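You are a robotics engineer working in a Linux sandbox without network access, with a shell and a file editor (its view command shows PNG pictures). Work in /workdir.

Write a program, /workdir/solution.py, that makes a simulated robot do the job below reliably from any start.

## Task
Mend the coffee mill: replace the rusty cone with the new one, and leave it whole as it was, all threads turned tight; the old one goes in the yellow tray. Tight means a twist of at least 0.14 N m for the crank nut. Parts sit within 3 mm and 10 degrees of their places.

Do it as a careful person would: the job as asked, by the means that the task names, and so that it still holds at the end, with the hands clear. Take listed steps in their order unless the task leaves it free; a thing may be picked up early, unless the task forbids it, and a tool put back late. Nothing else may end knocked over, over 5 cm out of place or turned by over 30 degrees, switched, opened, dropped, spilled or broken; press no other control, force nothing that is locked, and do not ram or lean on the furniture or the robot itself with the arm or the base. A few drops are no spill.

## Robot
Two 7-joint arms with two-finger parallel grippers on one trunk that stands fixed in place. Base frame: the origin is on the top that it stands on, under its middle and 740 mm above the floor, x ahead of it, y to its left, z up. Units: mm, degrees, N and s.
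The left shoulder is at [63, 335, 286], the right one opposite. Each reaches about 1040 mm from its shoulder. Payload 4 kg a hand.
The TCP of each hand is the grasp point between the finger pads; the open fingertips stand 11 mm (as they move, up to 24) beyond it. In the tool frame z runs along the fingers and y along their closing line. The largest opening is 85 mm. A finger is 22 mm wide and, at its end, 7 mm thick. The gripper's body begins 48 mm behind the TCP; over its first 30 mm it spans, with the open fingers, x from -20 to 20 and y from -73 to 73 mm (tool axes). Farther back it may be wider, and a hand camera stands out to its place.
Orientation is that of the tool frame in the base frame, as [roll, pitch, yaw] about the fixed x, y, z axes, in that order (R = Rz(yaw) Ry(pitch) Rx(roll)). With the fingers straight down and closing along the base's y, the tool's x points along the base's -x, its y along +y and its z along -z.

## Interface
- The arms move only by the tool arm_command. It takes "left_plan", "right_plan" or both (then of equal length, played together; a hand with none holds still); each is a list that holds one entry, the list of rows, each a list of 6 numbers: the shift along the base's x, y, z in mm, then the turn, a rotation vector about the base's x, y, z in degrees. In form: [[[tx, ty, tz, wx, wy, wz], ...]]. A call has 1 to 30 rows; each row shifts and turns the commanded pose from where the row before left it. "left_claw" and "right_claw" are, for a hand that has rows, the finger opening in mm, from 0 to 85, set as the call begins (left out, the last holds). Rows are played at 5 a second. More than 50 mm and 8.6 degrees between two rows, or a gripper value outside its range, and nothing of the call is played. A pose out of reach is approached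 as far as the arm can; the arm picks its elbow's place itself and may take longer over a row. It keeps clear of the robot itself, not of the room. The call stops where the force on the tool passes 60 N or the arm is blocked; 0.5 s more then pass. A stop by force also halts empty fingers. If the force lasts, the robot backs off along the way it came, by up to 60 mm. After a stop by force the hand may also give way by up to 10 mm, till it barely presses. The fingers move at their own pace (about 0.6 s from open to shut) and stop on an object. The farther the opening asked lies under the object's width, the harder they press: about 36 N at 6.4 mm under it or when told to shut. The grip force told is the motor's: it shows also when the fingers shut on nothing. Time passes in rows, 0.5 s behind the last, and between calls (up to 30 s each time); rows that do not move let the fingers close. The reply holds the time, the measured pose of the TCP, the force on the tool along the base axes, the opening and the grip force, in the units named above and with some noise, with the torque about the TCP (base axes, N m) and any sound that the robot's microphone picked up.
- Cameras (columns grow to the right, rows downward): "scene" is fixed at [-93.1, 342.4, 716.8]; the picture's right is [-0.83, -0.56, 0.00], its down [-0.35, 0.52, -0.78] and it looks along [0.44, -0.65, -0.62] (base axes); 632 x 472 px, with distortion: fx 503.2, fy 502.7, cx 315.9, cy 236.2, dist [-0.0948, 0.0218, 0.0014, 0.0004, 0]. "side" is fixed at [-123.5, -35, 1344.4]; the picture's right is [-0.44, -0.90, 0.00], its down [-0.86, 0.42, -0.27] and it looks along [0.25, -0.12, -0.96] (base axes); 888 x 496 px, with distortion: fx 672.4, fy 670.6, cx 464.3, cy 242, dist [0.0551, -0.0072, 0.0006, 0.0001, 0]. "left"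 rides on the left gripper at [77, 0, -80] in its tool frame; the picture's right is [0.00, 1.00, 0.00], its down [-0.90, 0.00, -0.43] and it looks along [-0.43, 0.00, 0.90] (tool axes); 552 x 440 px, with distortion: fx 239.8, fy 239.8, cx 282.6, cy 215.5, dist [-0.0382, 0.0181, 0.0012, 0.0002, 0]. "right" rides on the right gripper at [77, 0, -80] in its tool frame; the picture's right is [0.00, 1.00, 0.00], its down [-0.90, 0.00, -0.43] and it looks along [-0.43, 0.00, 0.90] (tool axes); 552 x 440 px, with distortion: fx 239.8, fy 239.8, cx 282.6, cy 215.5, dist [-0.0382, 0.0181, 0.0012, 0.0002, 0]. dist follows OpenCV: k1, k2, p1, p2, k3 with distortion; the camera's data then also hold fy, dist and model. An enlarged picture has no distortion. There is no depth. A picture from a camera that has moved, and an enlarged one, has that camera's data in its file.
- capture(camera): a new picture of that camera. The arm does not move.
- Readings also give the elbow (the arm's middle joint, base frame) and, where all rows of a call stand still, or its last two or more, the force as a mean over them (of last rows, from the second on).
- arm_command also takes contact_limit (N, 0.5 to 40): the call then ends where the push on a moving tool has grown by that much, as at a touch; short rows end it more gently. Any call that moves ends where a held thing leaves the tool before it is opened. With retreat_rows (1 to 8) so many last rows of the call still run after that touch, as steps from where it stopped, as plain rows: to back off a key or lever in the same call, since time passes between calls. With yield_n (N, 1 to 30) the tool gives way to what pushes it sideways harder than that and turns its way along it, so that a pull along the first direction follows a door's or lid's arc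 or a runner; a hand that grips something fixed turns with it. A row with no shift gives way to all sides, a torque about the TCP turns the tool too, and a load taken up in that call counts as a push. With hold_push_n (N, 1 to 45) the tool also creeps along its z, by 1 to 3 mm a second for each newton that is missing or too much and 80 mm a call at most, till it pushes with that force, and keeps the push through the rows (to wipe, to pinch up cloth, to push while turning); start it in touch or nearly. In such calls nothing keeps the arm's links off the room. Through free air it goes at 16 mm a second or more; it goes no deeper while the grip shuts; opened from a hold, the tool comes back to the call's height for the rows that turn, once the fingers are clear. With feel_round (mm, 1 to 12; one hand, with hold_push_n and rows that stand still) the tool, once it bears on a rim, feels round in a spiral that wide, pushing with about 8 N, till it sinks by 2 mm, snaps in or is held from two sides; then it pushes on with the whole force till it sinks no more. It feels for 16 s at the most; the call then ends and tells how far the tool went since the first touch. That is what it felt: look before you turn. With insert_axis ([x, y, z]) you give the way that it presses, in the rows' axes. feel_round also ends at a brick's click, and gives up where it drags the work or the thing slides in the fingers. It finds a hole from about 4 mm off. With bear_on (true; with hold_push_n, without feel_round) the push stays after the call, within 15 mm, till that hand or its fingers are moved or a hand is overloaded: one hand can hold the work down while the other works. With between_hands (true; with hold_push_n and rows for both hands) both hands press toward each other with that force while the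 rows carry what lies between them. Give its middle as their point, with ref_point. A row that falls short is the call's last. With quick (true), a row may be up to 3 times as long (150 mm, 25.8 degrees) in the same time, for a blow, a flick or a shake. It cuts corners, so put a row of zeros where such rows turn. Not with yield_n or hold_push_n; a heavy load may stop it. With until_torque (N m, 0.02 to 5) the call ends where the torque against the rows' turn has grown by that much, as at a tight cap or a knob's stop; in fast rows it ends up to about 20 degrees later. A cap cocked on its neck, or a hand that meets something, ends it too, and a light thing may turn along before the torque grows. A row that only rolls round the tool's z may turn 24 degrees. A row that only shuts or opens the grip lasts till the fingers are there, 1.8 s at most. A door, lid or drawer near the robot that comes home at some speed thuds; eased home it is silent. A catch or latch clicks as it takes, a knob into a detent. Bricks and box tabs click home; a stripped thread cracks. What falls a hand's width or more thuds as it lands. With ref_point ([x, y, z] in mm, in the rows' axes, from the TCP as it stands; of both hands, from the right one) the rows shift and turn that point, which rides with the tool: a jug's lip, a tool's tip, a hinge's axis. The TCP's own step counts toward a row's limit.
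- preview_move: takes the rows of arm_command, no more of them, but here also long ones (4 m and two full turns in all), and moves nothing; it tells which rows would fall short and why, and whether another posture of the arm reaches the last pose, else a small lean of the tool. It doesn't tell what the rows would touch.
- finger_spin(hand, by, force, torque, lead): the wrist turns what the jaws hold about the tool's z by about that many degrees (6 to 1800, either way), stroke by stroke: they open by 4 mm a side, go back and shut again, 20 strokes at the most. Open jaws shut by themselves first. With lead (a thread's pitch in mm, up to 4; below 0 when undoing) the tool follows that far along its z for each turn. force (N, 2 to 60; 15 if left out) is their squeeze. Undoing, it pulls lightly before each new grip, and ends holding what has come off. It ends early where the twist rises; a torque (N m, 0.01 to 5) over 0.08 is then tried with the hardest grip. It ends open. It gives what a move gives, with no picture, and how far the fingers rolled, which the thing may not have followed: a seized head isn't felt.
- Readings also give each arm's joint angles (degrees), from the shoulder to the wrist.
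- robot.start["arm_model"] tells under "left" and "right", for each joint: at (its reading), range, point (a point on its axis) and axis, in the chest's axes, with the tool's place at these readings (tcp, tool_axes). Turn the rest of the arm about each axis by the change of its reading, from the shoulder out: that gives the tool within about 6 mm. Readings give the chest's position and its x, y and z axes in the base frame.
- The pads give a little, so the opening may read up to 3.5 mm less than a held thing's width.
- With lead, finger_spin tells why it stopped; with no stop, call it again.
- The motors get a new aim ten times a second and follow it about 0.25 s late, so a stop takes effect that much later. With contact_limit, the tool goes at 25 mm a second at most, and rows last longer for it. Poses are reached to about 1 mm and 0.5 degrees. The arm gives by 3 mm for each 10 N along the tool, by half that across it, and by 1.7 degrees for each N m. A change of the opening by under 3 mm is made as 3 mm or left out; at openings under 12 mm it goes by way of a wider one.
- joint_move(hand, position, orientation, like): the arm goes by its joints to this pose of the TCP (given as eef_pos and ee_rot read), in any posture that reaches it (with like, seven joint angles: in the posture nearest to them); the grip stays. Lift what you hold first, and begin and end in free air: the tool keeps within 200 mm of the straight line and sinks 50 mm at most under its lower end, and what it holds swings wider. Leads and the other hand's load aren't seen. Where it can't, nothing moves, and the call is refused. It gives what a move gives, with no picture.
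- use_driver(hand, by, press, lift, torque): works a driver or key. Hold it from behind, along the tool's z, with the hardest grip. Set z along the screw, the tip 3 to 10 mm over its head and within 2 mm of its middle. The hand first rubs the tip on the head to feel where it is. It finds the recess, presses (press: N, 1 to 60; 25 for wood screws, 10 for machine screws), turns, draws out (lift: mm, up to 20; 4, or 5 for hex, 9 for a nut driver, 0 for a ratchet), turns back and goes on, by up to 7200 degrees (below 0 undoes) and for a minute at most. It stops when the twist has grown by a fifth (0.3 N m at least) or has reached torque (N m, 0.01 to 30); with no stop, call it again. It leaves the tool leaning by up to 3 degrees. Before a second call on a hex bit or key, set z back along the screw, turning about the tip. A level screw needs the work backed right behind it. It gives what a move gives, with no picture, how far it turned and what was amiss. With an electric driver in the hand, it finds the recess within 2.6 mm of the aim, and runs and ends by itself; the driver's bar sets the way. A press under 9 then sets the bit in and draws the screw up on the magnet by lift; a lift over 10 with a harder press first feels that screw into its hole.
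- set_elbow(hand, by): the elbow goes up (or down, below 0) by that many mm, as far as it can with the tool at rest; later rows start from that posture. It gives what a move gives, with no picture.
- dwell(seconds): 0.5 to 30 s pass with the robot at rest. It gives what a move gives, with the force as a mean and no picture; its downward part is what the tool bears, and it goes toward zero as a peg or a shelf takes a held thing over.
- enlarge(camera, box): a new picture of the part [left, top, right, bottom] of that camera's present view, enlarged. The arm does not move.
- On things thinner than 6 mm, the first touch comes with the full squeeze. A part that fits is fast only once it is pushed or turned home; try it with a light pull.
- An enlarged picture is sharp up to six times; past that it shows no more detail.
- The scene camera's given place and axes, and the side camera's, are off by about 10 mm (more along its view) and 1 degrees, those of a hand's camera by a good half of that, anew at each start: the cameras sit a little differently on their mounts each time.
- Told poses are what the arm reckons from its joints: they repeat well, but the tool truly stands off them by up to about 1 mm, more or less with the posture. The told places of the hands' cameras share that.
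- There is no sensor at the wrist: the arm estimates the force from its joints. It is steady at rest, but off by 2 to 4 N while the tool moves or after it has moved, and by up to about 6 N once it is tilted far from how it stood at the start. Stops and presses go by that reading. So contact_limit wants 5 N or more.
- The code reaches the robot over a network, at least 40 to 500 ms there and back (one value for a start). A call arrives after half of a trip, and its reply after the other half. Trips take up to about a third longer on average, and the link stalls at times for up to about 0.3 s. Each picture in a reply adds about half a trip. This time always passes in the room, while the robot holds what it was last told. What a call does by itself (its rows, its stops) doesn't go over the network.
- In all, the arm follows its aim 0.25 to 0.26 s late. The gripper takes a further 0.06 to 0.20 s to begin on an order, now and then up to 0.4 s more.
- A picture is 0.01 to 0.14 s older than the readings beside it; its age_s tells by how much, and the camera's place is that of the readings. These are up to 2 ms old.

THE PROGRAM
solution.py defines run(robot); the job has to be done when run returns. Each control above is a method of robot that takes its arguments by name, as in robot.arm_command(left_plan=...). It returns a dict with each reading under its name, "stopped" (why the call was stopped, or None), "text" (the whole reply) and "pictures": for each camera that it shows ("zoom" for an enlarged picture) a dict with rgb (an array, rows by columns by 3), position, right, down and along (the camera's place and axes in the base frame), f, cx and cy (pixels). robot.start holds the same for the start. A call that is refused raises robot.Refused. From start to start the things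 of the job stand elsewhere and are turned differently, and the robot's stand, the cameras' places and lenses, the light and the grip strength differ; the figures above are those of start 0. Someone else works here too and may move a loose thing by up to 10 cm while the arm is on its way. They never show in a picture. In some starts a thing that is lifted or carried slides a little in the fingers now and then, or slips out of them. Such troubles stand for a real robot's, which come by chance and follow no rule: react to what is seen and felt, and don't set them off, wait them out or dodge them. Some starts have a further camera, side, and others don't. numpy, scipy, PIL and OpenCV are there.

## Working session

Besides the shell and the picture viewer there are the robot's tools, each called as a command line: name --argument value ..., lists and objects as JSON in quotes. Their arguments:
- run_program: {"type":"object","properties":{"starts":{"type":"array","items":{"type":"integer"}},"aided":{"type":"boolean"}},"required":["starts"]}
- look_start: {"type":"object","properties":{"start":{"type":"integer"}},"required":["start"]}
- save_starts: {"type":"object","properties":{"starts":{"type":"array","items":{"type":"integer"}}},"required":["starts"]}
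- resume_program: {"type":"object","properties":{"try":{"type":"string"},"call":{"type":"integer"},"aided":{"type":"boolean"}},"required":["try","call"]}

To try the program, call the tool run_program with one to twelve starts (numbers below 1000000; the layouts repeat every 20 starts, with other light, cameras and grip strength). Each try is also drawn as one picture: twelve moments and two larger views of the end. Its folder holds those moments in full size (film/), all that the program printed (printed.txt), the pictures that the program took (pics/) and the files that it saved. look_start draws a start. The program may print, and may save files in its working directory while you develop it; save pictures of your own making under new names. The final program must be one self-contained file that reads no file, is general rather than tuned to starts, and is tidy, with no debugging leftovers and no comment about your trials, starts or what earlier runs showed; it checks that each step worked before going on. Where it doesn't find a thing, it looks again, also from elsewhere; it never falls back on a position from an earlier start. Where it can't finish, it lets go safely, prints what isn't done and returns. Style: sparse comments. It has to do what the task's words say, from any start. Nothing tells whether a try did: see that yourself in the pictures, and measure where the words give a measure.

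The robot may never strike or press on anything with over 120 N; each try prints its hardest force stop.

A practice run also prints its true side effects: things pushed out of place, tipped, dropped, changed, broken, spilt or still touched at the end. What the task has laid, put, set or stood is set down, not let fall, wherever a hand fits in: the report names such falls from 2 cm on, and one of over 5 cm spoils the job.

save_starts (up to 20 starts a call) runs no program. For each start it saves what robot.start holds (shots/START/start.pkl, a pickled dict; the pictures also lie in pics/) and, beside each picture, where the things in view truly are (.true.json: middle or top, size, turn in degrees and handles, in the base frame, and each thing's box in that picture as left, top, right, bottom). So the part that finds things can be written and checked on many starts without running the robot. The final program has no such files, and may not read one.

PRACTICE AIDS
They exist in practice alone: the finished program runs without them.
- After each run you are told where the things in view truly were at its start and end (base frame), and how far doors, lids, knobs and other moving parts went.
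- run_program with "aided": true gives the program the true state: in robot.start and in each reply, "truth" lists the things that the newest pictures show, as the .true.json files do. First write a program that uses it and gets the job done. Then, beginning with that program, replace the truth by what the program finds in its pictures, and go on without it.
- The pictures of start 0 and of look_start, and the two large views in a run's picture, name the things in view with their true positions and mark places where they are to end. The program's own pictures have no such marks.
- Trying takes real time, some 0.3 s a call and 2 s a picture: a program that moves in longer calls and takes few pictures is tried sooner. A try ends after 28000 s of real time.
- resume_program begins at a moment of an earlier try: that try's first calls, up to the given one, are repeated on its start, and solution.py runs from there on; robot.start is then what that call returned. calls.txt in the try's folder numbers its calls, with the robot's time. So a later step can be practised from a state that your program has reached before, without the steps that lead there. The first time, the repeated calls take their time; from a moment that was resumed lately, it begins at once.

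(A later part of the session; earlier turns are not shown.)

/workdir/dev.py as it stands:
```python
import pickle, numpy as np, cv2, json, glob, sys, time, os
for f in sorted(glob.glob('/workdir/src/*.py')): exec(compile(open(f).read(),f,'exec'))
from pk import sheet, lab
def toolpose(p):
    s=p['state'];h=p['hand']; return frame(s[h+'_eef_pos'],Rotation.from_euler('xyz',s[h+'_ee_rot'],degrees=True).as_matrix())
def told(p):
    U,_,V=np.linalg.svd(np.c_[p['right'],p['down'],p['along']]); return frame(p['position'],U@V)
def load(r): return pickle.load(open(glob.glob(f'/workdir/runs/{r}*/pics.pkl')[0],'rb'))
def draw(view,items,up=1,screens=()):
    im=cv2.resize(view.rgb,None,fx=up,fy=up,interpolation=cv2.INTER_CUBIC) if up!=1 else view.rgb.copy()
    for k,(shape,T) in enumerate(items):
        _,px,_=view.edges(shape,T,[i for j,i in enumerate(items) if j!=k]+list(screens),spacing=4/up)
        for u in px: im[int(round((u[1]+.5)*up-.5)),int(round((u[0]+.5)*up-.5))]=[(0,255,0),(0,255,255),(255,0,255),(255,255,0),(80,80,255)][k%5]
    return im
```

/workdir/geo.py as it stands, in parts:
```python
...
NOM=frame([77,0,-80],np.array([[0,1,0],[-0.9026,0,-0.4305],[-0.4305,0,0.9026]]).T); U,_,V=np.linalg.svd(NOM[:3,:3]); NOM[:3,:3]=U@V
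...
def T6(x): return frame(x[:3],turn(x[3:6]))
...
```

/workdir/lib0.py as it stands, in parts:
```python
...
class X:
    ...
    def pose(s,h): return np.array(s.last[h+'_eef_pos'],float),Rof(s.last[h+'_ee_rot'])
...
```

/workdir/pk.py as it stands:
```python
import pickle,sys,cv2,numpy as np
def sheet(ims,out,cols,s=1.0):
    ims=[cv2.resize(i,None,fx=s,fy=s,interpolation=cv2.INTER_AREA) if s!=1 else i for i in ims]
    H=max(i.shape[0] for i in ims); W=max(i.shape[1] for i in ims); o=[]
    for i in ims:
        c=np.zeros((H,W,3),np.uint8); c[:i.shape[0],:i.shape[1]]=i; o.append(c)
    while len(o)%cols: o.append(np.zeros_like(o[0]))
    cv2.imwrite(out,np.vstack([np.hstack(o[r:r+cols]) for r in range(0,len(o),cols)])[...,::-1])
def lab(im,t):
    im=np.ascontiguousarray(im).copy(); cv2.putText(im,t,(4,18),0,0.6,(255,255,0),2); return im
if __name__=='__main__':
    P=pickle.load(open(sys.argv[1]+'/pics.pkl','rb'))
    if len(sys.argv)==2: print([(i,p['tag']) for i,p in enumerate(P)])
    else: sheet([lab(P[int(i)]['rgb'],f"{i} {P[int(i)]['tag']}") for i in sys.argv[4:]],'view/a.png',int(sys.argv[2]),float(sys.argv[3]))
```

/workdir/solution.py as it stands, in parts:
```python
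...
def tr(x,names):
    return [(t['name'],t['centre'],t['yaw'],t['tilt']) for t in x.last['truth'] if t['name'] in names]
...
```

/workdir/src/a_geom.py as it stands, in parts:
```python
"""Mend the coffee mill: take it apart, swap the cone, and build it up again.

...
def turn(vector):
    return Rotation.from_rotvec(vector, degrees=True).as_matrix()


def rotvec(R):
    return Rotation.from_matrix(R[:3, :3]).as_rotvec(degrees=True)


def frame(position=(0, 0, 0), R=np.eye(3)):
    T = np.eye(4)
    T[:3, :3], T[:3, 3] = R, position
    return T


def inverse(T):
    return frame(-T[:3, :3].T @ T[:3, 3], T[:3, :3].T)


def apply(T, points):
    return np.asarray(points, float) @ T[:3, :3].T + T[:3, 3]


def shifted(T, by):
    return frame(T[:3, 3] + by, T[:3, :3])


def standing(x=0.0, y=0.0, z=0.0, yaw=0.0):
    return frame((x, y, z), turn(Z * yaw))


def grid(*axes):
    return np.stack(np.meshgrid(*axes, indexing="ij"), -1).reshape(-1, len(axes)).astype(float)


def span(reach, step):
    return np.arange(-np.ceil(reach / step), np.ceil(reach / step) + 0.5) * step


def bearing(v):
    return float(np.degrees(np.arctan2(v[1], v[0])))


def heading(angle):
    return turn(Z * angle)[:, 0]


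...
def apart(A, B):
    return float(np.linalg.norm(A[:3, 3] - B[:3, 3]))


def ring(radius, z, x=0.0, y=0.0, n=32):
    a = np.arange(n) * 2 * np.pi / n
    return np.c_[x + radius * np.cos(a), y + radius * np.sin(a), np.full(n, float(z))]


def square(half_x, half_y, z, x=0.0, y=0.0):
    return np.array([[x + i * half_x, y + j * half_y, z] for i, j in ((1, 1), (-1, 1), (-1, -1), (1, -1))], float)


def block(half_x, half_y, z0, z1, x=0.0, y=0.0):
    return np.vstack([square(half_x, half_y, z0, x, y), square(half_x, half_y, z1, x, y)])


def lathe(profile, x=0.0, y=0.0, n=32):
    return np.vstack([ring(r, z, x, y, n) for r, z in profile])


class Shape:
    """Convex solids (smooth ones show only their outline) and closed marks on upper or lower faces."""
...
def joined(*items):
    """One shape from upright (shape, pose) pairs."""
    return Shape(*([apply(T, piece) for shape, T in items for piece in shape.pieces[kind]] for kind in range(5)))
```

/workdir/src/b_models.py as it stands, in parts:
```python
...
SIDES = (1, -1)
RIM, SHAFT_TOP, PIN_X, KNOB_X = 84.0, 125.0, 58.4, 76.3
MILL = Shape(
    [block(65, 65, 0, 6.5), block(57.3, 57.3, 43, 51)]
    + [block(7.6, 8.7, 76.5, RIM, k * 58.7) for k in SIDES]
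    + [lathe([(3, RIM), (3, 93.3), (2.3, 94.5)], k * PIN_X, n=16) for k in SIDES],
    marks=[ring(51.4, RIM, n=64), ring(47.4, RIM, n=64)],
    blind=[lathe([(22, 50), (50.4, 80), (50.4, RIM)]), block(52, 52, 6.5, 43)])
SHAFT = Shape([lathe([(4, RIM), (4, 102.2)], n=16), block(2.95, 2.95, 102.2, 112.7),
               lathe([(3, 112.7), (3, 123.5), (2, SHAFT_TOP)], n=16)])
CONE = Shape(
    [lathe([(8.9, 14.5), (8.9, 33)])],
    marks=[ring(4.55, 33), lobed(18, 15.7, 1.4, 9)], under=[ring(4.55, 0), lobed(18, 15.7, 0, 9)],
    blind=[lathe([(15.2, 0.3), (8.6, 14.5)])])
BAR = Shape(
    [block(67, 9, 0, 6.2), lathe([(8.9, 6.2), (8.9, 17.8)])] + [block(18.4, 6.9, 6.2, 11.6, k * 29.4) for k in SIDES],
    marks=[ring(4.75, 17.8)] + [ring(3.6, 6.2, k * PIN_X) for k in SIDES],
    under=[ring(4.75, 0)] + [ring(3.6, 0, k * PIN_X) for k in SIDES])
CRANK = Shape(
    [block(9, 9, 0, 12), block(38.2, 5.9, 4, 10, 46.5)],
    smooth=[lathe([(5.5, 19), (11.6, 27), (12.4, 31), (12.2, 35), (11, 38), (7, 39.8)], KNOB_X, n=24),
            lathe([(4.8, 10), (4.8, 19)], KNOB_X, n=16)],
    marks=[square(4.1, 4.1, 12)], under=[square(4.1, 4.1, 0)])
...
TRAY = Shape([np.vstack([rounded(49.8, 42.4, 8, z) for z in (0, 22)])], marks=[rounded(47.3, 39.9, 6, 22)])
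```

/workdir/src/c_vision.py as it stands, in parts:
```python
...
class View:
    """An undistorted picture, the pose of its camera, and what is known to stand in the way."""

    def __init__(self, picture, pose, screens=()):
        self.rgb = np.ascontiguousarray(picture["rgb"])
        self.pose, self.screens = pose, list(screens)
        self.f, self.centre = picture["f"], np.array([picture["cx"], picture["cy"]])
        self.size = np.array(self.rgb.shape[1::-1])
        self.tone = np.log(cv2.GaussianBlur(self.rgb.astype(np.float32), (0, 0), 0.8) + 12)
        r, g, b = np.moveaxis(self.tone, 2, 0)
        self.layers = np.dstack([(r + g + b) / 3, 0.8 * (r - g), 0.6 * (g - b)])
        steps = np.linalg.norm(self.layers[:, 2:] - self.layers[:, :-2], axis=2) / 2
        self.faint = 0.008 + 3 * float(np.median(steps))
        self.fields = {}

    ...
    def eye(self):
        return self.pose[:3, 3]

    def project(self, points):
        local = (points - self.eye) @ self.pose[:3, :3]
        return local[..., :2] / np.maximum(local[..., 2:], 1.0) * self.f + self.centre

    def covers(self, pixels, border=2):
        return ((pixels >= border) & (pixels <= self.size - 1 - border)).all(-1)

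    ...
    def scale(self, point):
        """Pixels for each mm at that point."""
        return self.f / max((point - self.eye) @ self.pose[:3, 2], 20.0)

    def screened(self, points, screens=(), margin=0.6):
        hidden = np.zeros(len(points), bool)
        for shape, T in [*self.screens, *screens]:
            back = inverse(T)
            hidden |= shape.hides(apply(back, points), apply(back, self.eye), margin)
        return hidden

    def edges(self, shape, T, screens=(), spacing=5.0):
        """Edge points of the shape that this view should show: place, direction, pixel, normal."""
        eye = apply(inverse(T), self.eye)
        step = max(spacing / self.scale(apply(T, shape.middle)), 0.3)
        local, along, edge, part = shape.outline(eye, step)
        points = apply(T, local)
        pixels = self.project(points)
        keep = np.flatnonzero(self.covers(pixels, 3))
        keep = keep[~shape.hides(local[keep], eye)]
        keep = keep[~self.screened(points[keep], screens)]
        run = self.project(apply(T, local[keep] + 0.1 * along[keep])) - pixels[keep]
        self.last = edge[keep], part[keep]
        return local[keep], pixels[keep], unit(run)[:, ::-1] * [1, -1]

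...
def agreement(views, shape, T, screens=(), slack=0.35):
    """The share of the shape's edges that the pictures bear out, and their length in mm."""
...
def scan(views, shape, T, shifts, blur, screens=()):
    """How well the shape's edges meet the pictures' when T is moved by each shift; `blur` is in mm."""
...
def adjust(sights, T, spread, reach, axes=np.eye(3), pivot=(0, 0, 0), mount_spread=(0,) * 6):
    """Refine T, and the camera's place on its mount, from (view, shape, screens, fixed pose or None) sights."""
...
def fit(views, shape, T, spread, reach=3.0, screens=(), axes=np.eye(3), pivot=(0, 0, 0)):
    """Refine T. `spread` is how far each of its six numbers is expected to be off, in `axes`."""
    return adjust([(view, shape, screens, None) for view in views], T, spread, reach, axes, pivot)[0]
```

View /workdir/view/a.png

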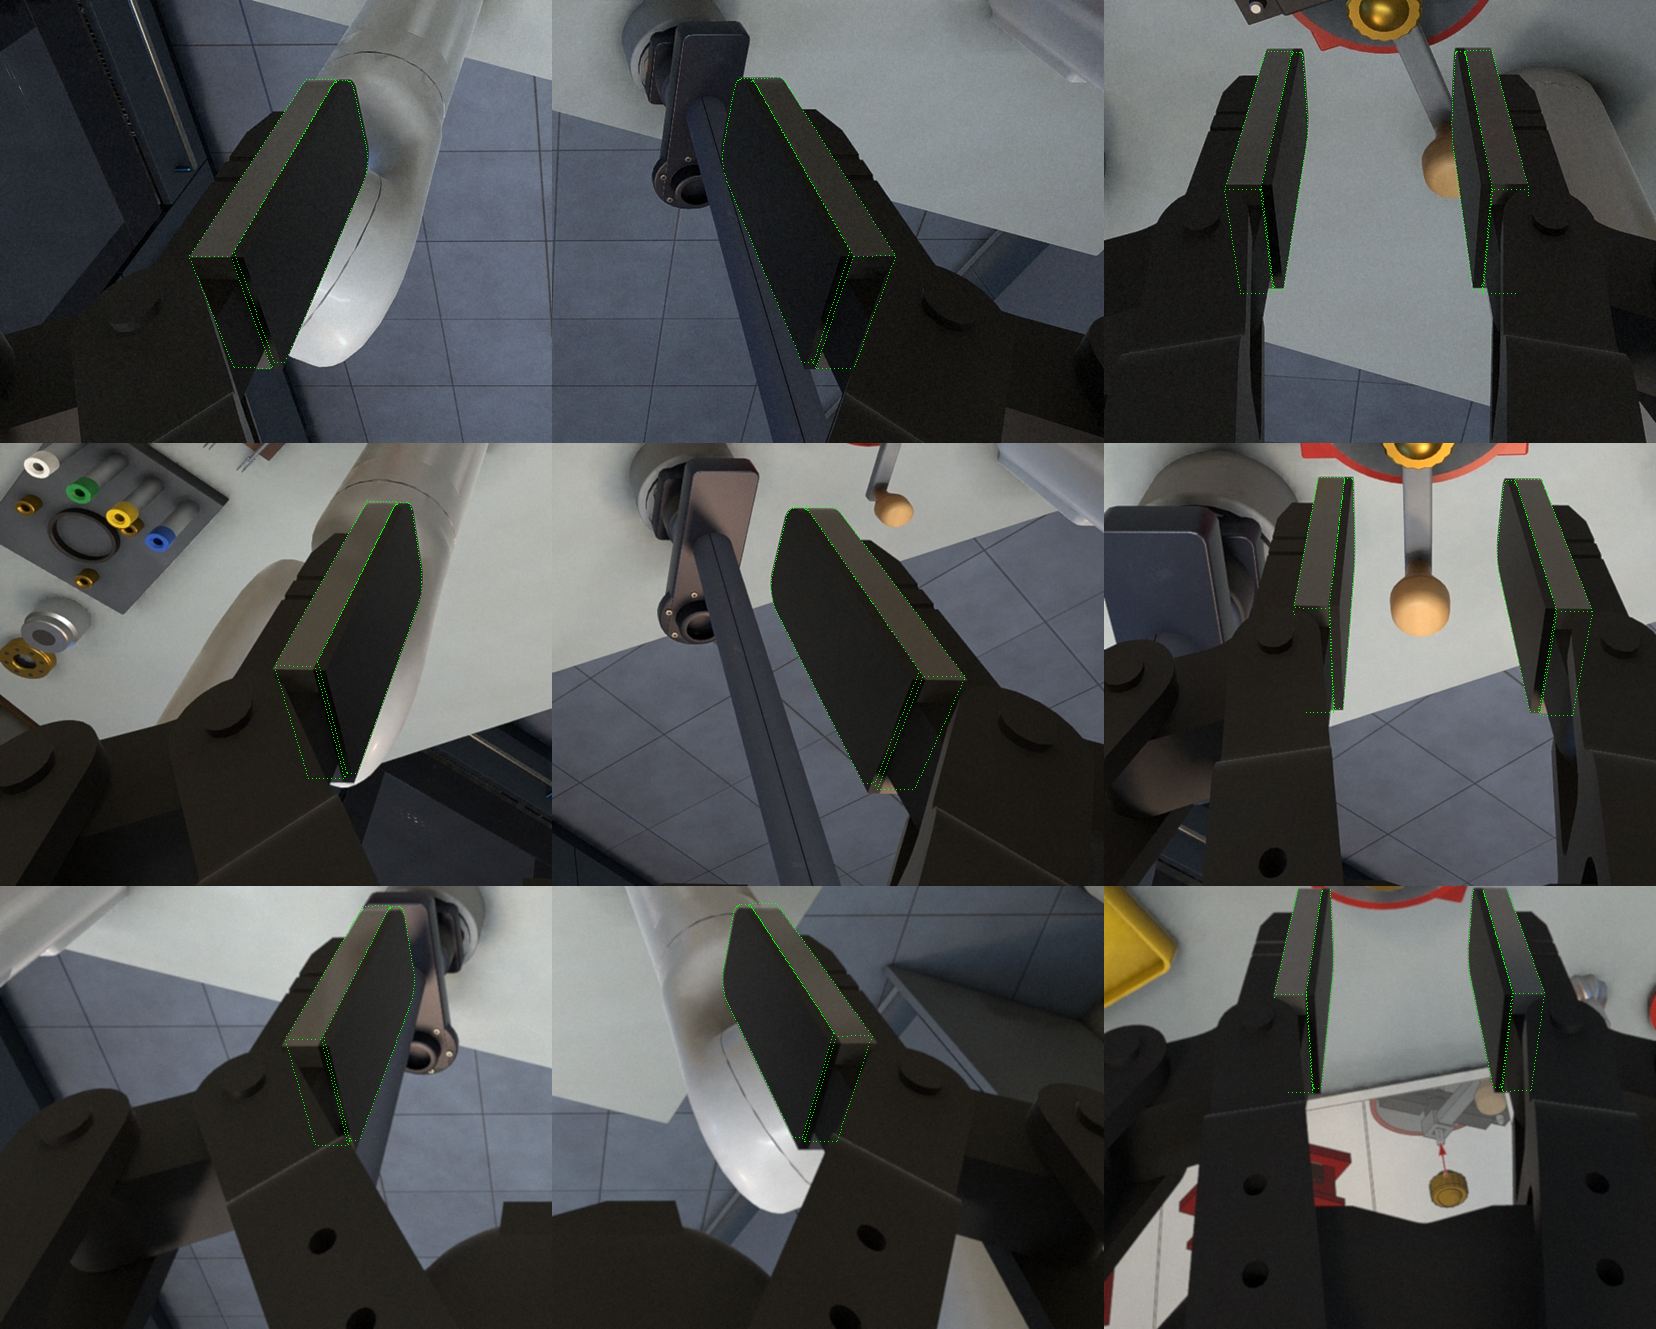

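```bash
cd /workdir && cat >> src/b_models.py <<'E'

CAMERA = frame((77, 0, -80), turn(-Y * 25.5) @ turn(Z * 90))


def fingertip(opening):
    """How far the fingers reach beyond the TCP."""
    return np.sqrt(57.15 ** 2 - (opening / 2 - 7) ** 2) - 34


def pads(opening):
    tip, face = fingertip(opening), 0.5085 * opening
    rubber = [(11.1, tip - 36.3)] + [(6.9 + 4.2 * np.cos(a), tip - 4.2 + 4.2 * np.sin(a)) for a in np.arange(4) * np.pi / 6]
    return Shape([block(11.1, 2.6, tip - 37, tip - 2.6, 0, k * (face + 4.1)) for k in SIDES],
                 smooth=[np.array([(j * x, k * (face + y), z) for x, z in rubber for j in SIDES for y in (0, 1.5)])
                         for k in SIDES],
                 blind=[block(13, 8, tip - 67, tip - 37.5, 0, k * (face + 12)) for k in SIDES])


def gripper(opening):
    """The room that the fingers and the palm take up, in the tool's frame."""
    tip, face = fingertip(opening), opening / 2
    links = [(11.3, [(face, tip), (face + 7.3, tip), (face + 13.5, tip - 9), (face + 15, tip - 37), (face, tip - 37)]),
             (14, [(face + 2, tip - 38), (face + 14, tip - 33), (face + 32, tip - 52), (face + 24, tip - 64)]),
             (20, [(face + 1, tip - 40), (face + 13, tip - 38), (face + 15, tip - 48), (21, -90), (6, -84)]),
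             (14, [(face + 20, tip - 52), (face + 32, tip - 50), (60 + 0.18 * opening, -85), (45, -92)])]
    return Shape(blind=[np.array([(j * x, k * y, z) for y, z in side for j in SIDES]) for x, side in links for k in SIDES]
                 + [block(21, 22, -90, -66), lathe([(33, -76), (38, -85), (38, -150)], n=12)])
E
cat > t3.py <<'E'
from dev import *
from geo import NOM,T6
print(np.abs(NOM-CAMERA).max())
cal=pickle.load(open('view/cal2.pkl','rb'))[0].reshape(-1,9)
def mask(p,D):
    v=View(p,CAMERA@D); w=p['state'][p['hand']+'_grip_width']; im=v.rgb.copy()
    for b in gripper(w).pieces[4]:
        loc=apply(inverse(v.pose),b); cv2.polylines(im,[cv2.convexHull(v.project(b).astype(np.int32))],True,(0,255,0),1)
    return im
ims=[]
for j,s in ((0,20),(4,29)):
    P=load(f'012_start{s}')
    ims+=[mask(p,T6(cal[j,3:])) for p in P if p['tag'] in('wide2','fingerC')]
P=load('007'); D=T6([-0.29,1.38,0.4,-0.56,0.08,0.31])
ims+=[mask(P[i],D) for i in (7,21)]
for s in (20,27,29): ims+=[p['rgb'] for p in load(f'012_start{s}') if p['tag']=='wide']
sheet([cv2.convertScaleAbs(i,alpha=1.3) for i in ims],'view/a.png',4,.9)
E
python t3.py
```

```text
1.4758164085415526e-05
```

View /workdir/view/a.png

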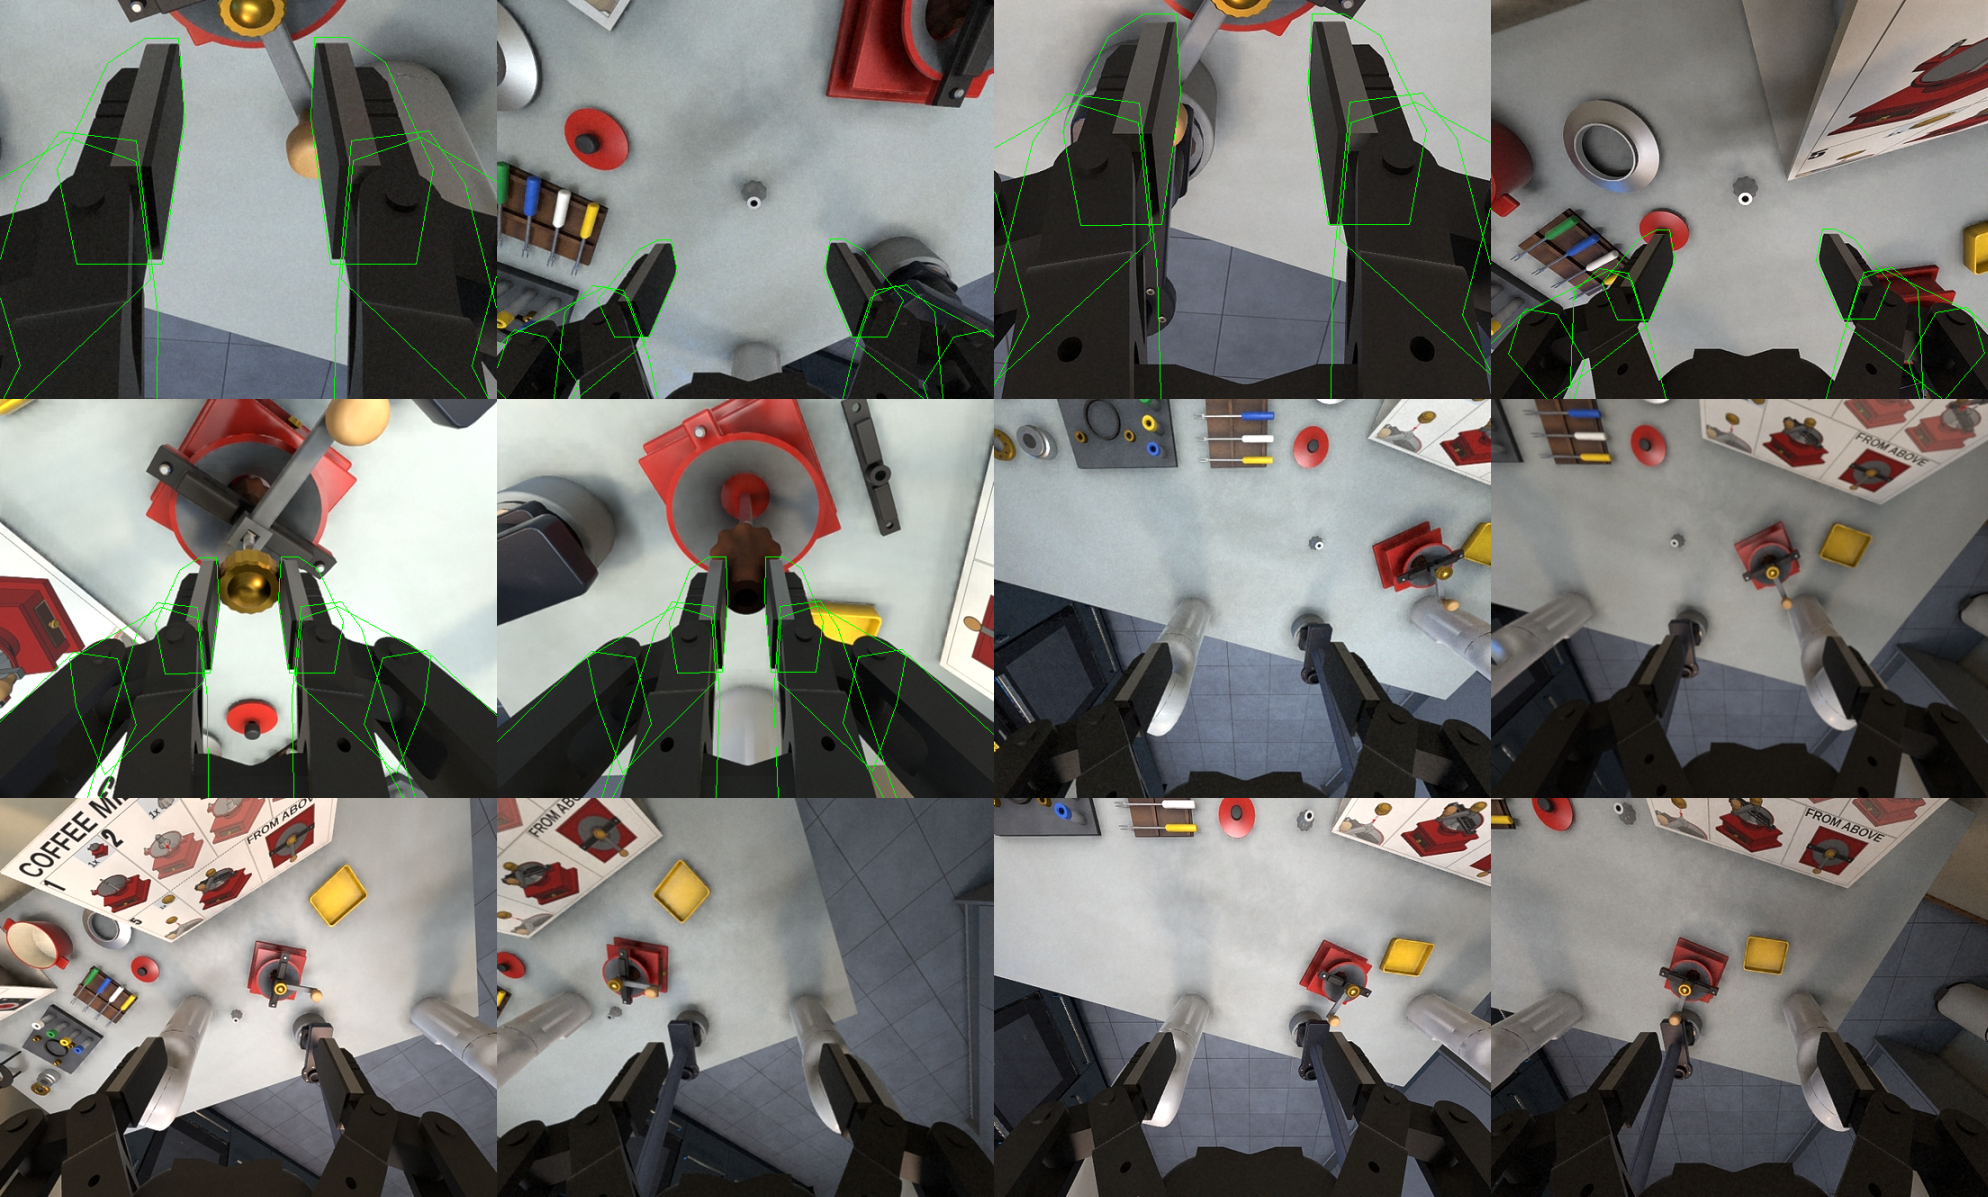

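```bash
cd /workdir
cat > t4.py <<'E'
from dev import *
from geo import T6
cal=pickle.load(open('view/cal2.pkl','rb'))[0].reshape(-1,9)
np.set_printoptions(suppress=True,precision=2,linewidth=200)
def at(v,pts,white):
    px=v.project(np.array(pts,float)).round().astype(int); px=px[v.covers(px)]
    return np.median(v.layers[px[:,1],px[:,0]],0)-white if len(px) else None
for j,s in enumerate((20,22,24,27,29,34)):
    P=load(f'012_start{s}'); tr=json.load(open(f'runs/012_start{s}/truth.json')); h=[p for p in P if p['tag']=='whole'][0]['hand']
    V=lambda p:View(p,toolpose(p)@CAMERA@T6(cal[j,3:]))
    w=V([p for p in P if p['tag']=='wide' and p['hand']==h][0]); M=standing(*cal[j,:2],0,cal[j,2])
    white=at(w,apply(M,ring(130,0)),0); v=V([p for p in P if p['tag']=='whole'][1])
    print(s,'white',white,'faint',round(w.faint,3),round(v.faint,3),'tbl',at(v,apply(M,ring(100,0)),white),'mill',at(v,apply(M,ring(49.4,84)),white),'nut',at(v,apply(M,ring(10,130)),white),'knob',at(v,apply(M,ring(5,141,0,-76)),white))
    print('    bar',at(v,apply(M,ring(4,95.6,30)),white),'arm',at(v,apply(M,ring(3,112,0,-40)),white),'rust',at(v,apply(M,ring(13,55)),white),'tray',at(w,ring(25,4,*tr['scrap']['top'][:2]),white),'new',at(w,ring(8,12,*tr['new cone']['centre'][:2]),white))
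P=load('008'); D=T6([-0.29,1.38,0.4,-0.56,0.08,0.31]); V=lambda i:View(P[i],toolpose(P[i])@CAMERA@D); white=at(V(32),ring(130,0,181,-23),0)
print(white,'rust',at(V(18),ring(8,15,340.7,91),white),'new',at(V(21),ring(8,15,304,174),white),'nut',at(V(14),ring(8,15,330,21),white),at(V(17),ring(8,15,330,21),white),'bar',at(V(29),ring(4,11,291,-90),white))
E
python t4.py
```

```text
20 white [ 4.96 -0.03 -0.  ] faint 0.038 0.033 tbl [-0.28  0.01  0.  ] mill [-0.69  0.58  0.01] nut [-0.45  0.2   0.51] knob [-0.07  0.19  0.21]
    bar [-0.99  0.04  0.01] arm [-0.39  0.02 -0.01] rust [-1.54  0.08  0.02] tray [-0.43  0.18  0.71] new [-0.32 -0.01 -0.02]
22 white [ 5.2  -0.    0.02] faint 0.032 0.027 tbl [-0.24 -0.   -0.01] mill [-0.81  0.61  0.01] nut [-0.25  0.17  0.5 ] knob [-0.13  0.19  0.2 ]
    bar [-1.14  0.04  0.01] arm [-0.3   0.01 -0.02] rust [-1.57  0.07  0.02] tray [-0.15  0.17  0.53] new [-0.3   0.01  0.  ]
24 white [5.15 0.03 0.05] faint 0.022 0.019 tbl [-0.28  0.01  0.  ] mill [-0.86  0.5   0.01] nut [-0.6   0.2   0.51] knob [-0.24  0.19  0.2 ]
    bar [-1.07  0.04  0.  ] arm [-0.46  0.01 -0.02] rust [-1.71  0.06  0.01] tray [-0.36  0.18  0.68] new [-0.49  0.01 -0.01]
27 white [ 4.98 -0.01  0.01] faint 0.037 0.029 tbl [-0.4   0.01  0.  ] mill [-0.97  0.74  0.04] nut [-0.99  0.21  0.52] knob None
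    bar [-1.15  0.05  0.01] arm [-0.43  0.02 -0.01] rust [-1.82  0.16  0.03] tray [-0.1   0.16  0.4 ] new [-0.39  0.03  0.  ]
29 white [5.12 0.   0.  ] faint 0.03 0.028 tbl [-0.31  0.01 -0.  ] mill [-0.97  0.52  0.01] nut [-0.64  0.2   0.5 ] knob [-0.24  0.2   0.21]
    bar [-1.22  0.05  0.  ] arm [-0.52  0.02 -0.01] rust [-1.92  0.07  0.02] tray [-0.38  0.18  0.68] new [-0.4   0.01 -0.01]
34 white [ 5.04 -0.02  0.01] faint 0.035 0.027 tbl [-0.12  0.    0.  ] mill [-1.04  0.86  0.05] nut [-1.29  0.22  0.55] knob [-0.03  0.19  0.2 ]
    bar [-1.25  0.13  0.22] arm [-0.24  0.02 -0.01] rust [-1.47  0.07  0.04] tray [-0.09  0.15  0.37] new [-0.41  0.01  0.  ]
[ 5.01 -0.03  0.02] rust [-1.07  0.33  0.13] new [-0.4  -0.01 -0.01] nut [-0.49  0.25  0.53] [-0.56  0.25  0.55] bar [-0.69  0.05  0.  ]
```

```bash
cd /workdir && python - <<'E'
s=open('src/b_models.py').read()
s=s.replace('''    blind=[lathe([(22, 50), (50.4, 80), (50.4, RIM)]), block(52, 52, 6.5, 43)])
''','''    blind=[block(52, 52, 6.5, 43)]
    + [np.array([heading(a + b) * r + Z * z for b in (0, 22.5) for r, z in ((19.2, 50), (22, 50), (48.4, 83.5), (51, 83.5))])
       for a in np.arange(16) * 22.5])
''').replace("block(57.3, 57.3, 43, 51)","block(57.3, 57.3, 43, 50.5)").replace("lathe([(4, RIM), (4, 102.2)], n=16)","lathe([(4, 50), (4, 102.2)], n=16)")
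s=s.replace('''(14, [(face + 20, tip - 52), (face + 32, tip - 50), (60 + 0.18 * opening, -85), (45, -92)])]''','''(15, [(face + 18, tip - 52), (face + 32, tip - 46), (63 + 0.15 * opening, -72), (45, -92)])]''')
s=s.replace("[block(21, 22, -90, -66), lathe([(33, -76), (38, -85), (38, -150)], n=12)]","[block(24, 20, -79, -48), lathe([(34, -56), (39, -79)], n=12)]")
s=s.replace('''

CAMERA =''','''


class Thing:
    """A loose thing. `colour` bounds the layers of a View at the points `tinted`, against the table's."""

    def __init__(self, name, shape, period, tinted, colour):
        self.name, self.shape, self.period = name, shape, period
        self.tinted, self.colour = tinted, np.array(colour, float).T
        self.pose = None


def yaws(thing, step):
    return np.linspace(0, thing.period, int(np.ceil(thing.period / step)), endpoint=False) if thing.period else [0.0]


CAMERA =''')
open('src/b_models.py','w').write(s)

s=open('src/c_vision.py').read()
s=s.replace('''    def __init__(self, picture, pose, screens=()):
        self.rgb = np.ascontiguousarray(picture["rgb"])
        self.pose, self.screens = pose, list(screens)''','''    def __init__(self, picture, pose, screens=(), white=0.0):
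        self.rgb = np.ascontiguousarray(picture["rgb"])
        self.pose, self.screens, self.white = pose, list(screens), white''')
s=s.replace('''        self.tone = np.log(cv2.GaussianBlur(self.rgb.astype(np.float32), (0, 0), 0.8) + 12)
        r, g, b = np.moveaxis(self.tone, 2, 0)
''','''        r, g, b = np.moveaxis(np.log(cv2.GaussianBlur(self.rgb.astype(np.float32), (0, 0), 0.8) + 12), 2, 0)
''')
s=s.replace('''    def screened(self''','''    def pick(self, image, points):
        """The image's values at these points, and zero outside it."""
        pixels = self.project(points).round().astype(int)
        inside = pixels.clip(0, self.size - 1)
        return image[inside[..., 1], inside[..., 0]] * self.covers(pixels, 0)

    def coloured(self, thing):
        return cv2.inRange(self.layers, *(thing.colour + self.white)) > 0

    def stencil(self, pieces, grow=0):
        """The pixels that these convex sets of points cover."""
        image = np.zeros(self.rgb.shape[:2], np.uint8)
        for points in pieces:
            cv2.fillConvexPoly(image, cv2.convexHull(self.project(points).clip(-2e4, 2e4).round().astype(np.int32)), 1)
        return cv2.dilate(image, np.ones((2 * grow + 1,) * 2, np.uint8)) > 0

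    def screened(self''')
s=s.replace('''        eye = apply(inverse(T), self.eye)
        step = max(spacing / self.scale(apply(T, shape.middle)), 0.3)
''','''        eye, middle = apply(inverse(T), self.eye), apply(T, shape.middle)
        if not self.covers(self.project(middle), -1.5 * shape.radius * self.scale(middle)):
            return np.zeros((0, 3)), np.zeros((0, 2)), np.zeros((0, 2))
        step = max(spacing / self.scale(middle), 0.3)
''')
s+='''

def colour_share(views, thing, T):
    points = apply(T, thing.tinted)
    return max(float(view.pick(view.coloured(thing), points).mean()) for view in views)


def spot(views, thing, cells, rests, blur, screens=(), count=4):
    """The likeliest poses of a thing that rests, in one of the given ways, on one of the cells."""
    masks = [view.coloured(thing) for view in views]
    grown = [cv2.distanceTransform(np.uint8(~mask), cv2.DIST_L2, 3) + 1e-3 for mask in masks]
    near = np.zeros(len(cells), bool)
    for view, distance in zip(views, grown):
        away = view.pick(distance, cells + Z * thing.shape.middle[2])
        near |= (away > 0) & (away < 2 * thing.shape.radius * view.scale(cells.mean(0)))
    cells, found = cells[near], []
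    for rest in rests:
        points = apply(rest, thing.tinted) + cells[:, None]
        share = np.max([view.pick(mask, points).mean(1) for view, mask in zip(views, masks)], 0)
        kept = cells[share > 0.45]
        patches = np.floor(kept[:, :2] / 90) @ [1000, 1]
        for patch in np.unique(patches):
            places = kept[patches == patch]
            middle = places.mean(0)
            score = scan(views, thing.shape, shifted(rest, middle), places - middle, blur, screens)
            found.append((score.max(), shifted(rest, places[score.argmax()])))
    best = []
    for _, T in sorted(found, key=lambda item: -item[0]):
        if len(best) < count and all(apart(T, other) > 10 or np.linalg.norm(rotvec(T @ inverse(other))) > 50 and
                                     not thing.period for other in best):
            best.append(T)
    return best
'''
open('src/c_vision.py','w').write(s)
E
cat > src/d_room.py <<'E'


# ---------------------------------------------------------------- free space

def pieces(shape, T):
    solids, smooth, _, _, blind = shape.pieces
    return [apply(T, points) for points in [*solids, *smooth, *blind]]


def table_colour(view):
    plain = cv2.blur(np.linalg.norm(view.layers - cv2.blur(view.layers, (7, 7)), axis=2), (7, 7)) < view.faint / 2
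    points = grid(np.arange(120, 420, 5), np.arange(-250, 250, 5), [0])
    u, v = view.project(points[view.pick(plain, points)]).round().astype(int).T
    return np.median(view.layers[v, u], 0)


def bare_table(view, hidden):
    """The pixels that show nothing but the table top."""
    soft = cv2.GaussianBlur(view.layers, (0, 0), 0.8) - view.white
    gx, gy = (cv2.Sobel(soft, cv2.CV_32F, i, 1 - i) / 8 for i in (1, 0))
    plain = (np.sqrt((gx * gx + gy * gy).sum(2)) < 0.03) & (np.hypot(soft[..., 1], soft[..., 2]) < 0.045)
    plain &= (soft[..., 0] > -0.75) & (soft[..., 0] < 0.45) & ~hidden
    labels, _ = ndimage.label(ndimage.binary_opening(plain, iterations=2))
    areas = np.bincount(labels.ravel())
    areas[0] = 0
    return (areas > 0.25 * areas.max())[labels]


class Room:
    """For each cell of the table, a height above which the pictures have shown it to be free."""
    STEP, LEVELS, UNSEEN = 6.0, (0, 15, 30, 50, 75, 100, 140, 200), 290.0
    CORNER, CELLS = np.array([-240.0, -780.0]), (190, 260)

    def __init__(self):
        self.cells = grid(*(c + self.STEP * np.arange(n) for c, n in zip(self.CORNER, self.CELLS)), [0])
        self.height = np.full(self.CELLS, self.UNSEEN)
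        self.update()

    def update(self):
        self.tall = ndimage.grey_dilation(self.height, size=3)
        self.gap = ndimage.distance_transform_edt(self.height == 0) * self.STEP

    def carve(self, view, known, hidden):
        """Known things are kept apart from the map, so the rays that end on them count as free."""
        free = (bare_table(view, hidden) | view.stencil(known, grow=6)) & ~hidden
        free = ndimage.binary_closing(free, iterations=1)
        for z in self.LEVELS:
            seen = view.pick(free, self.cells + Z * z).reshape(self.CELLS)
            self.height[seen] = np.minimum(self.height[seen], z)
        self.update()

    def block(self, points, height):
        self.height[self.index(points)] = np.maximum(self.height[self.index(points)], height)
        self.update()

    def index(self, points):
        cell = ((points[..., :2] - self.CORNER) / self.STEP).round().astype(int).clip(0, np.subtract(self.CELLS, 1))
        return cell[..., 0], cell[..., 1]
E
cat > t5.py <<'E'
from dev import *
from geo import T6
np.set_printoptions(suppress=True,precision=2,linewidth=200)
def calib(p):
    v=View(p,CAMERA.copy()); s=pads(85.1); d=grid(span(12,1.5),span(12,1.5),span(24,3))
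    b=d[scan([v],s,np.eye(4),-d@CAMERA[:3,:3].T,1.2).argmax()]; v.pose=CAMERA@frame(b)
    adjust([(v,s,(),np.eye(4))],np.eye(4),np.zeros(6),2,mount_spread=(3,3,5,.5,.5,.5)); return v.pose
MB=joined((MILL,standing()),(BAR,standing(z=84))); ims=[]
for s in (20,22,24,27,29,34):
    P=load(f'012_start{s}'); tr=json.load(open(f'runs/012_start{s}/truth.json'))
    wide=[];tiles=[];hid=[]
    for h in ('left','right'):
        p=[p for p in P if p['tag']=='wide' and p['hand']==h][0]; m=calib(p); T=toolpose(p); scr=[(gripper(85),T)]
        v=View(p,T@m,scr); v.white=table_colour(v); wide.append(v)
        tiles+=[View(q,T@m,scr,v.white) for q in P if q['tag']=='tile' and q['hand']==h]
        hid.append(v.stencil(pieces(gripper(85),T),2))
    things=[Thing('coffee mill',MB,180,square(48,48,51),[(-2.2,.4),(.35,1.3),(-.15,.25)]),Thing('scrap',TRAY,180,square(25,20,4),[(-1,.6),(.06,.35),(.25,1.1)]),
      Thing('new cone',CONE,0,ring(11,9,n=6),[(-1.1,.5),(-.08,.08),(-.08,.08)])]
    for t,vs,b in zip(things,(wide,wide,tiles),(3.5,3.5,2)):
        t0=time.time(); cells=grid(np.arange(-60,640,b*1.2),np.arange(-560,560,b*1.2),[0])
        c=spot(vs,t,cells,[standing(yaw=a) for a in yaws(t,6)],b); t1=time.time()-t0
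        c=[fit(tiles,t.shape,T,(3,3,0,0,0,5)) for T in c]; t.pose=c[0]; q=tr[t.name]
        print(s,t.name,q.get('centre',q.get('top'))[:2],q['yaw'],round(t1,1),[(T[:2,3].round().tolist(),round(bearing(T[:,0])),round(agreement(tiles,t.shape,T)[0],2)) for T in c])
    room=Room(); known=sum((pieces(t.shape,t.pose) for t in things),[])+pieces(CRANK,things[0].pose@standing(z=102,yaw=-90 if np.cos(np.radians(bearing(things[0].pose[:,0])-tr['coffee mill']['yaw']))>0 else 90))
    for v,hd in zip(wide,hid):
        room.carve(v,known,hd); im=v.rgb.copy(); b=bare_table(v,hd); im[b]=im[b]*[.6,1,.6]; ims.append(im)
    ims.append(cv2.resize(cv2.applyColorMap(np.uint8(np.sqrt(room.height/290)*255)[::-1,::-1],cv2.COLORMAP_VIRIDIS)[...,::-1],None,fx=2.1,fy=2.1,interpolation=0))
sheet(ims,'view/a.png',6,.6)
E
time python t5.py
```

```text
20 coffee mill [214.0, -219.0] -64.0 5.5 [([218.0, -220.0], 117, 0.38), ([478.0, -260.0], 71, 0.15), ([432.0, -412.0], 75, 0.2), ([217.0, -236.0], 132, 0.22)]
20 scrap [242.0, -406.0] -107.0 1.0 [([248.0, -407.0], 73, 0.46), ([259.0, -406.0], 163, 0.42), ([513.0, -157.0], 162, 0.22), ([457.0, 376.0], 101, 0.18)]
20 new cone [251.0, 8.0] 30.0 2.2 [([465.0, 493.0], 0, 0.38), ([466.0, 398.0], 0, 0.33), ([443.0, 360.0], -1, 0.27), ([483.0, 357.0], 1, 0.23)]
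22 coffee mill [133.0, -117.0] -89.0 6.0 [([135.0, -117.0], 91, 0.44), ([457.0, 192.0], 118, 0.15), ([373.0, 289.0], 118, 0.17), ([129.0, -130.0], 108, 0.24)]
22 scrap [297.0, -26.0] -56.0 1.2 [([301.0, -29.0], 124, 0.55), ([91.0, 486.0], 138, 0.34), ([111.0, 460.0], 43, 0.26), ([60.0, 457.0], 128, 0.25)]
22 new cone [38.0, 156.0] -170.0 2.2 [([505.0, 441.0], 0, 0.25), ([486.0, 27.0], 3, 0.29), ([491.0, 474.0], 0, 0.32), ([498.0, 144.0], 0, 0.25)]
24 coffee mill [195.0, -64.0] -100.0 4.7 [([195.0, -63.0], 80, 0.47), ([505.0, -171.0], 71, 0.18), ([508.0, -156.0], 68, 0.19), ([451.0, -320.0], 67, 0.23)]
24 scrap [229.0, -207.0] -89.0 1.0 [([230.0, -204.0], 91, 0.46), ([512.0, 259.0], 1, 0.31), ([504.0, 267.0], 90, 0.29), ([243.0, -205.0], 168, 0.24)]
24 new cone [319.0, -182.0] 114.0 2.1 [([318.0, -182.0], -3, 0.49), ([501.0, 465.0], 1, 0.3), ([473.0, -437.0], 1, 0.24), ([487.0, 439.0], 2, 0.22)]
27 coffee mill [182.0, 110.0] -10.0 6.6 [([185.0, 109.0], 170, 0.42), ([481.0, 108.0], 120, 0.21), ([492.0, 88.0], 119, 0.22), ([473.0, 121.0], 116, 0.21)]
27 scrap [355.0, -19.0] -46.0 1.1 [([357.0, -19.0], 134, 0.46), ([99.0, 549.0], 139, 0.34), ([366.0, -14.0], 34, 0.21), ([115.0, 536.0], 45, 0.2)]
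27 new cone [42.0, 216.0] 123.0 2.2 [([463.0, 457.0], 1, 0.27), ([510.0, 449.0], 2, 0.34), ([441.0, 482.0], 0, 0.3), ([315.0, 466.0], 0, 0.29)]
29 coffee mill [169.0, -51.0] -113.0 4.7 [([172.0, -50.0], 67, 0.54), ([183.0, -56.0], 72, 0.25), ([495.0, -177.0], 77, 0.2), ([491.0, -195.0], 78, 0.19)]
29 scrap [210.0, -226.0] -98.0 1.0 [([215.0, -226.0], 82, 0.49), ([511.0, 306.0], 1, 0.29), ([504.0, 316.0], 94, 0.21), ([225.0, -218.0], 102, 0.22)]
29 new cone [489.0, 55.0] -119.0 2.1 [([491.0, 56.0], 0, 0.39), ([503.0, 523.0], 1, 0.28), ([474.0, -484.0], 0, 0.21), ([478.0, -17.0], -1, 0.27)]
34 coffee mill [189.0, 81.0] -131.0 5.2 [([192.0, 81.0], 49, 0.45), ([200.0, 91.0], 49, 0.29), ([179.0, 69.0], 50, 0.29), ([422.0, -291.0], 79, 0.18)]
34 scrap [209.0, -147.0] 95.0 1.1 [([214.0, -147.0], 95, 0.5), ([206.0, -144.0], 6, 0.3), ([456.0, 318.0], 89, 0.23), ([472.0, -29.0], 57, 0.18)]
34 new cone [405.0, 122.0] 176.0 2.1 [([407.0, 122.0], 3, 0.39), ([444.0, 517.0], -1, 0.28), ([467.0, 547.0], 2, 0.41), ([477.0, 495.0], 1, 0.35)]
real	0m59.006s
user	0m59.193s
sys	0m0.904s
```

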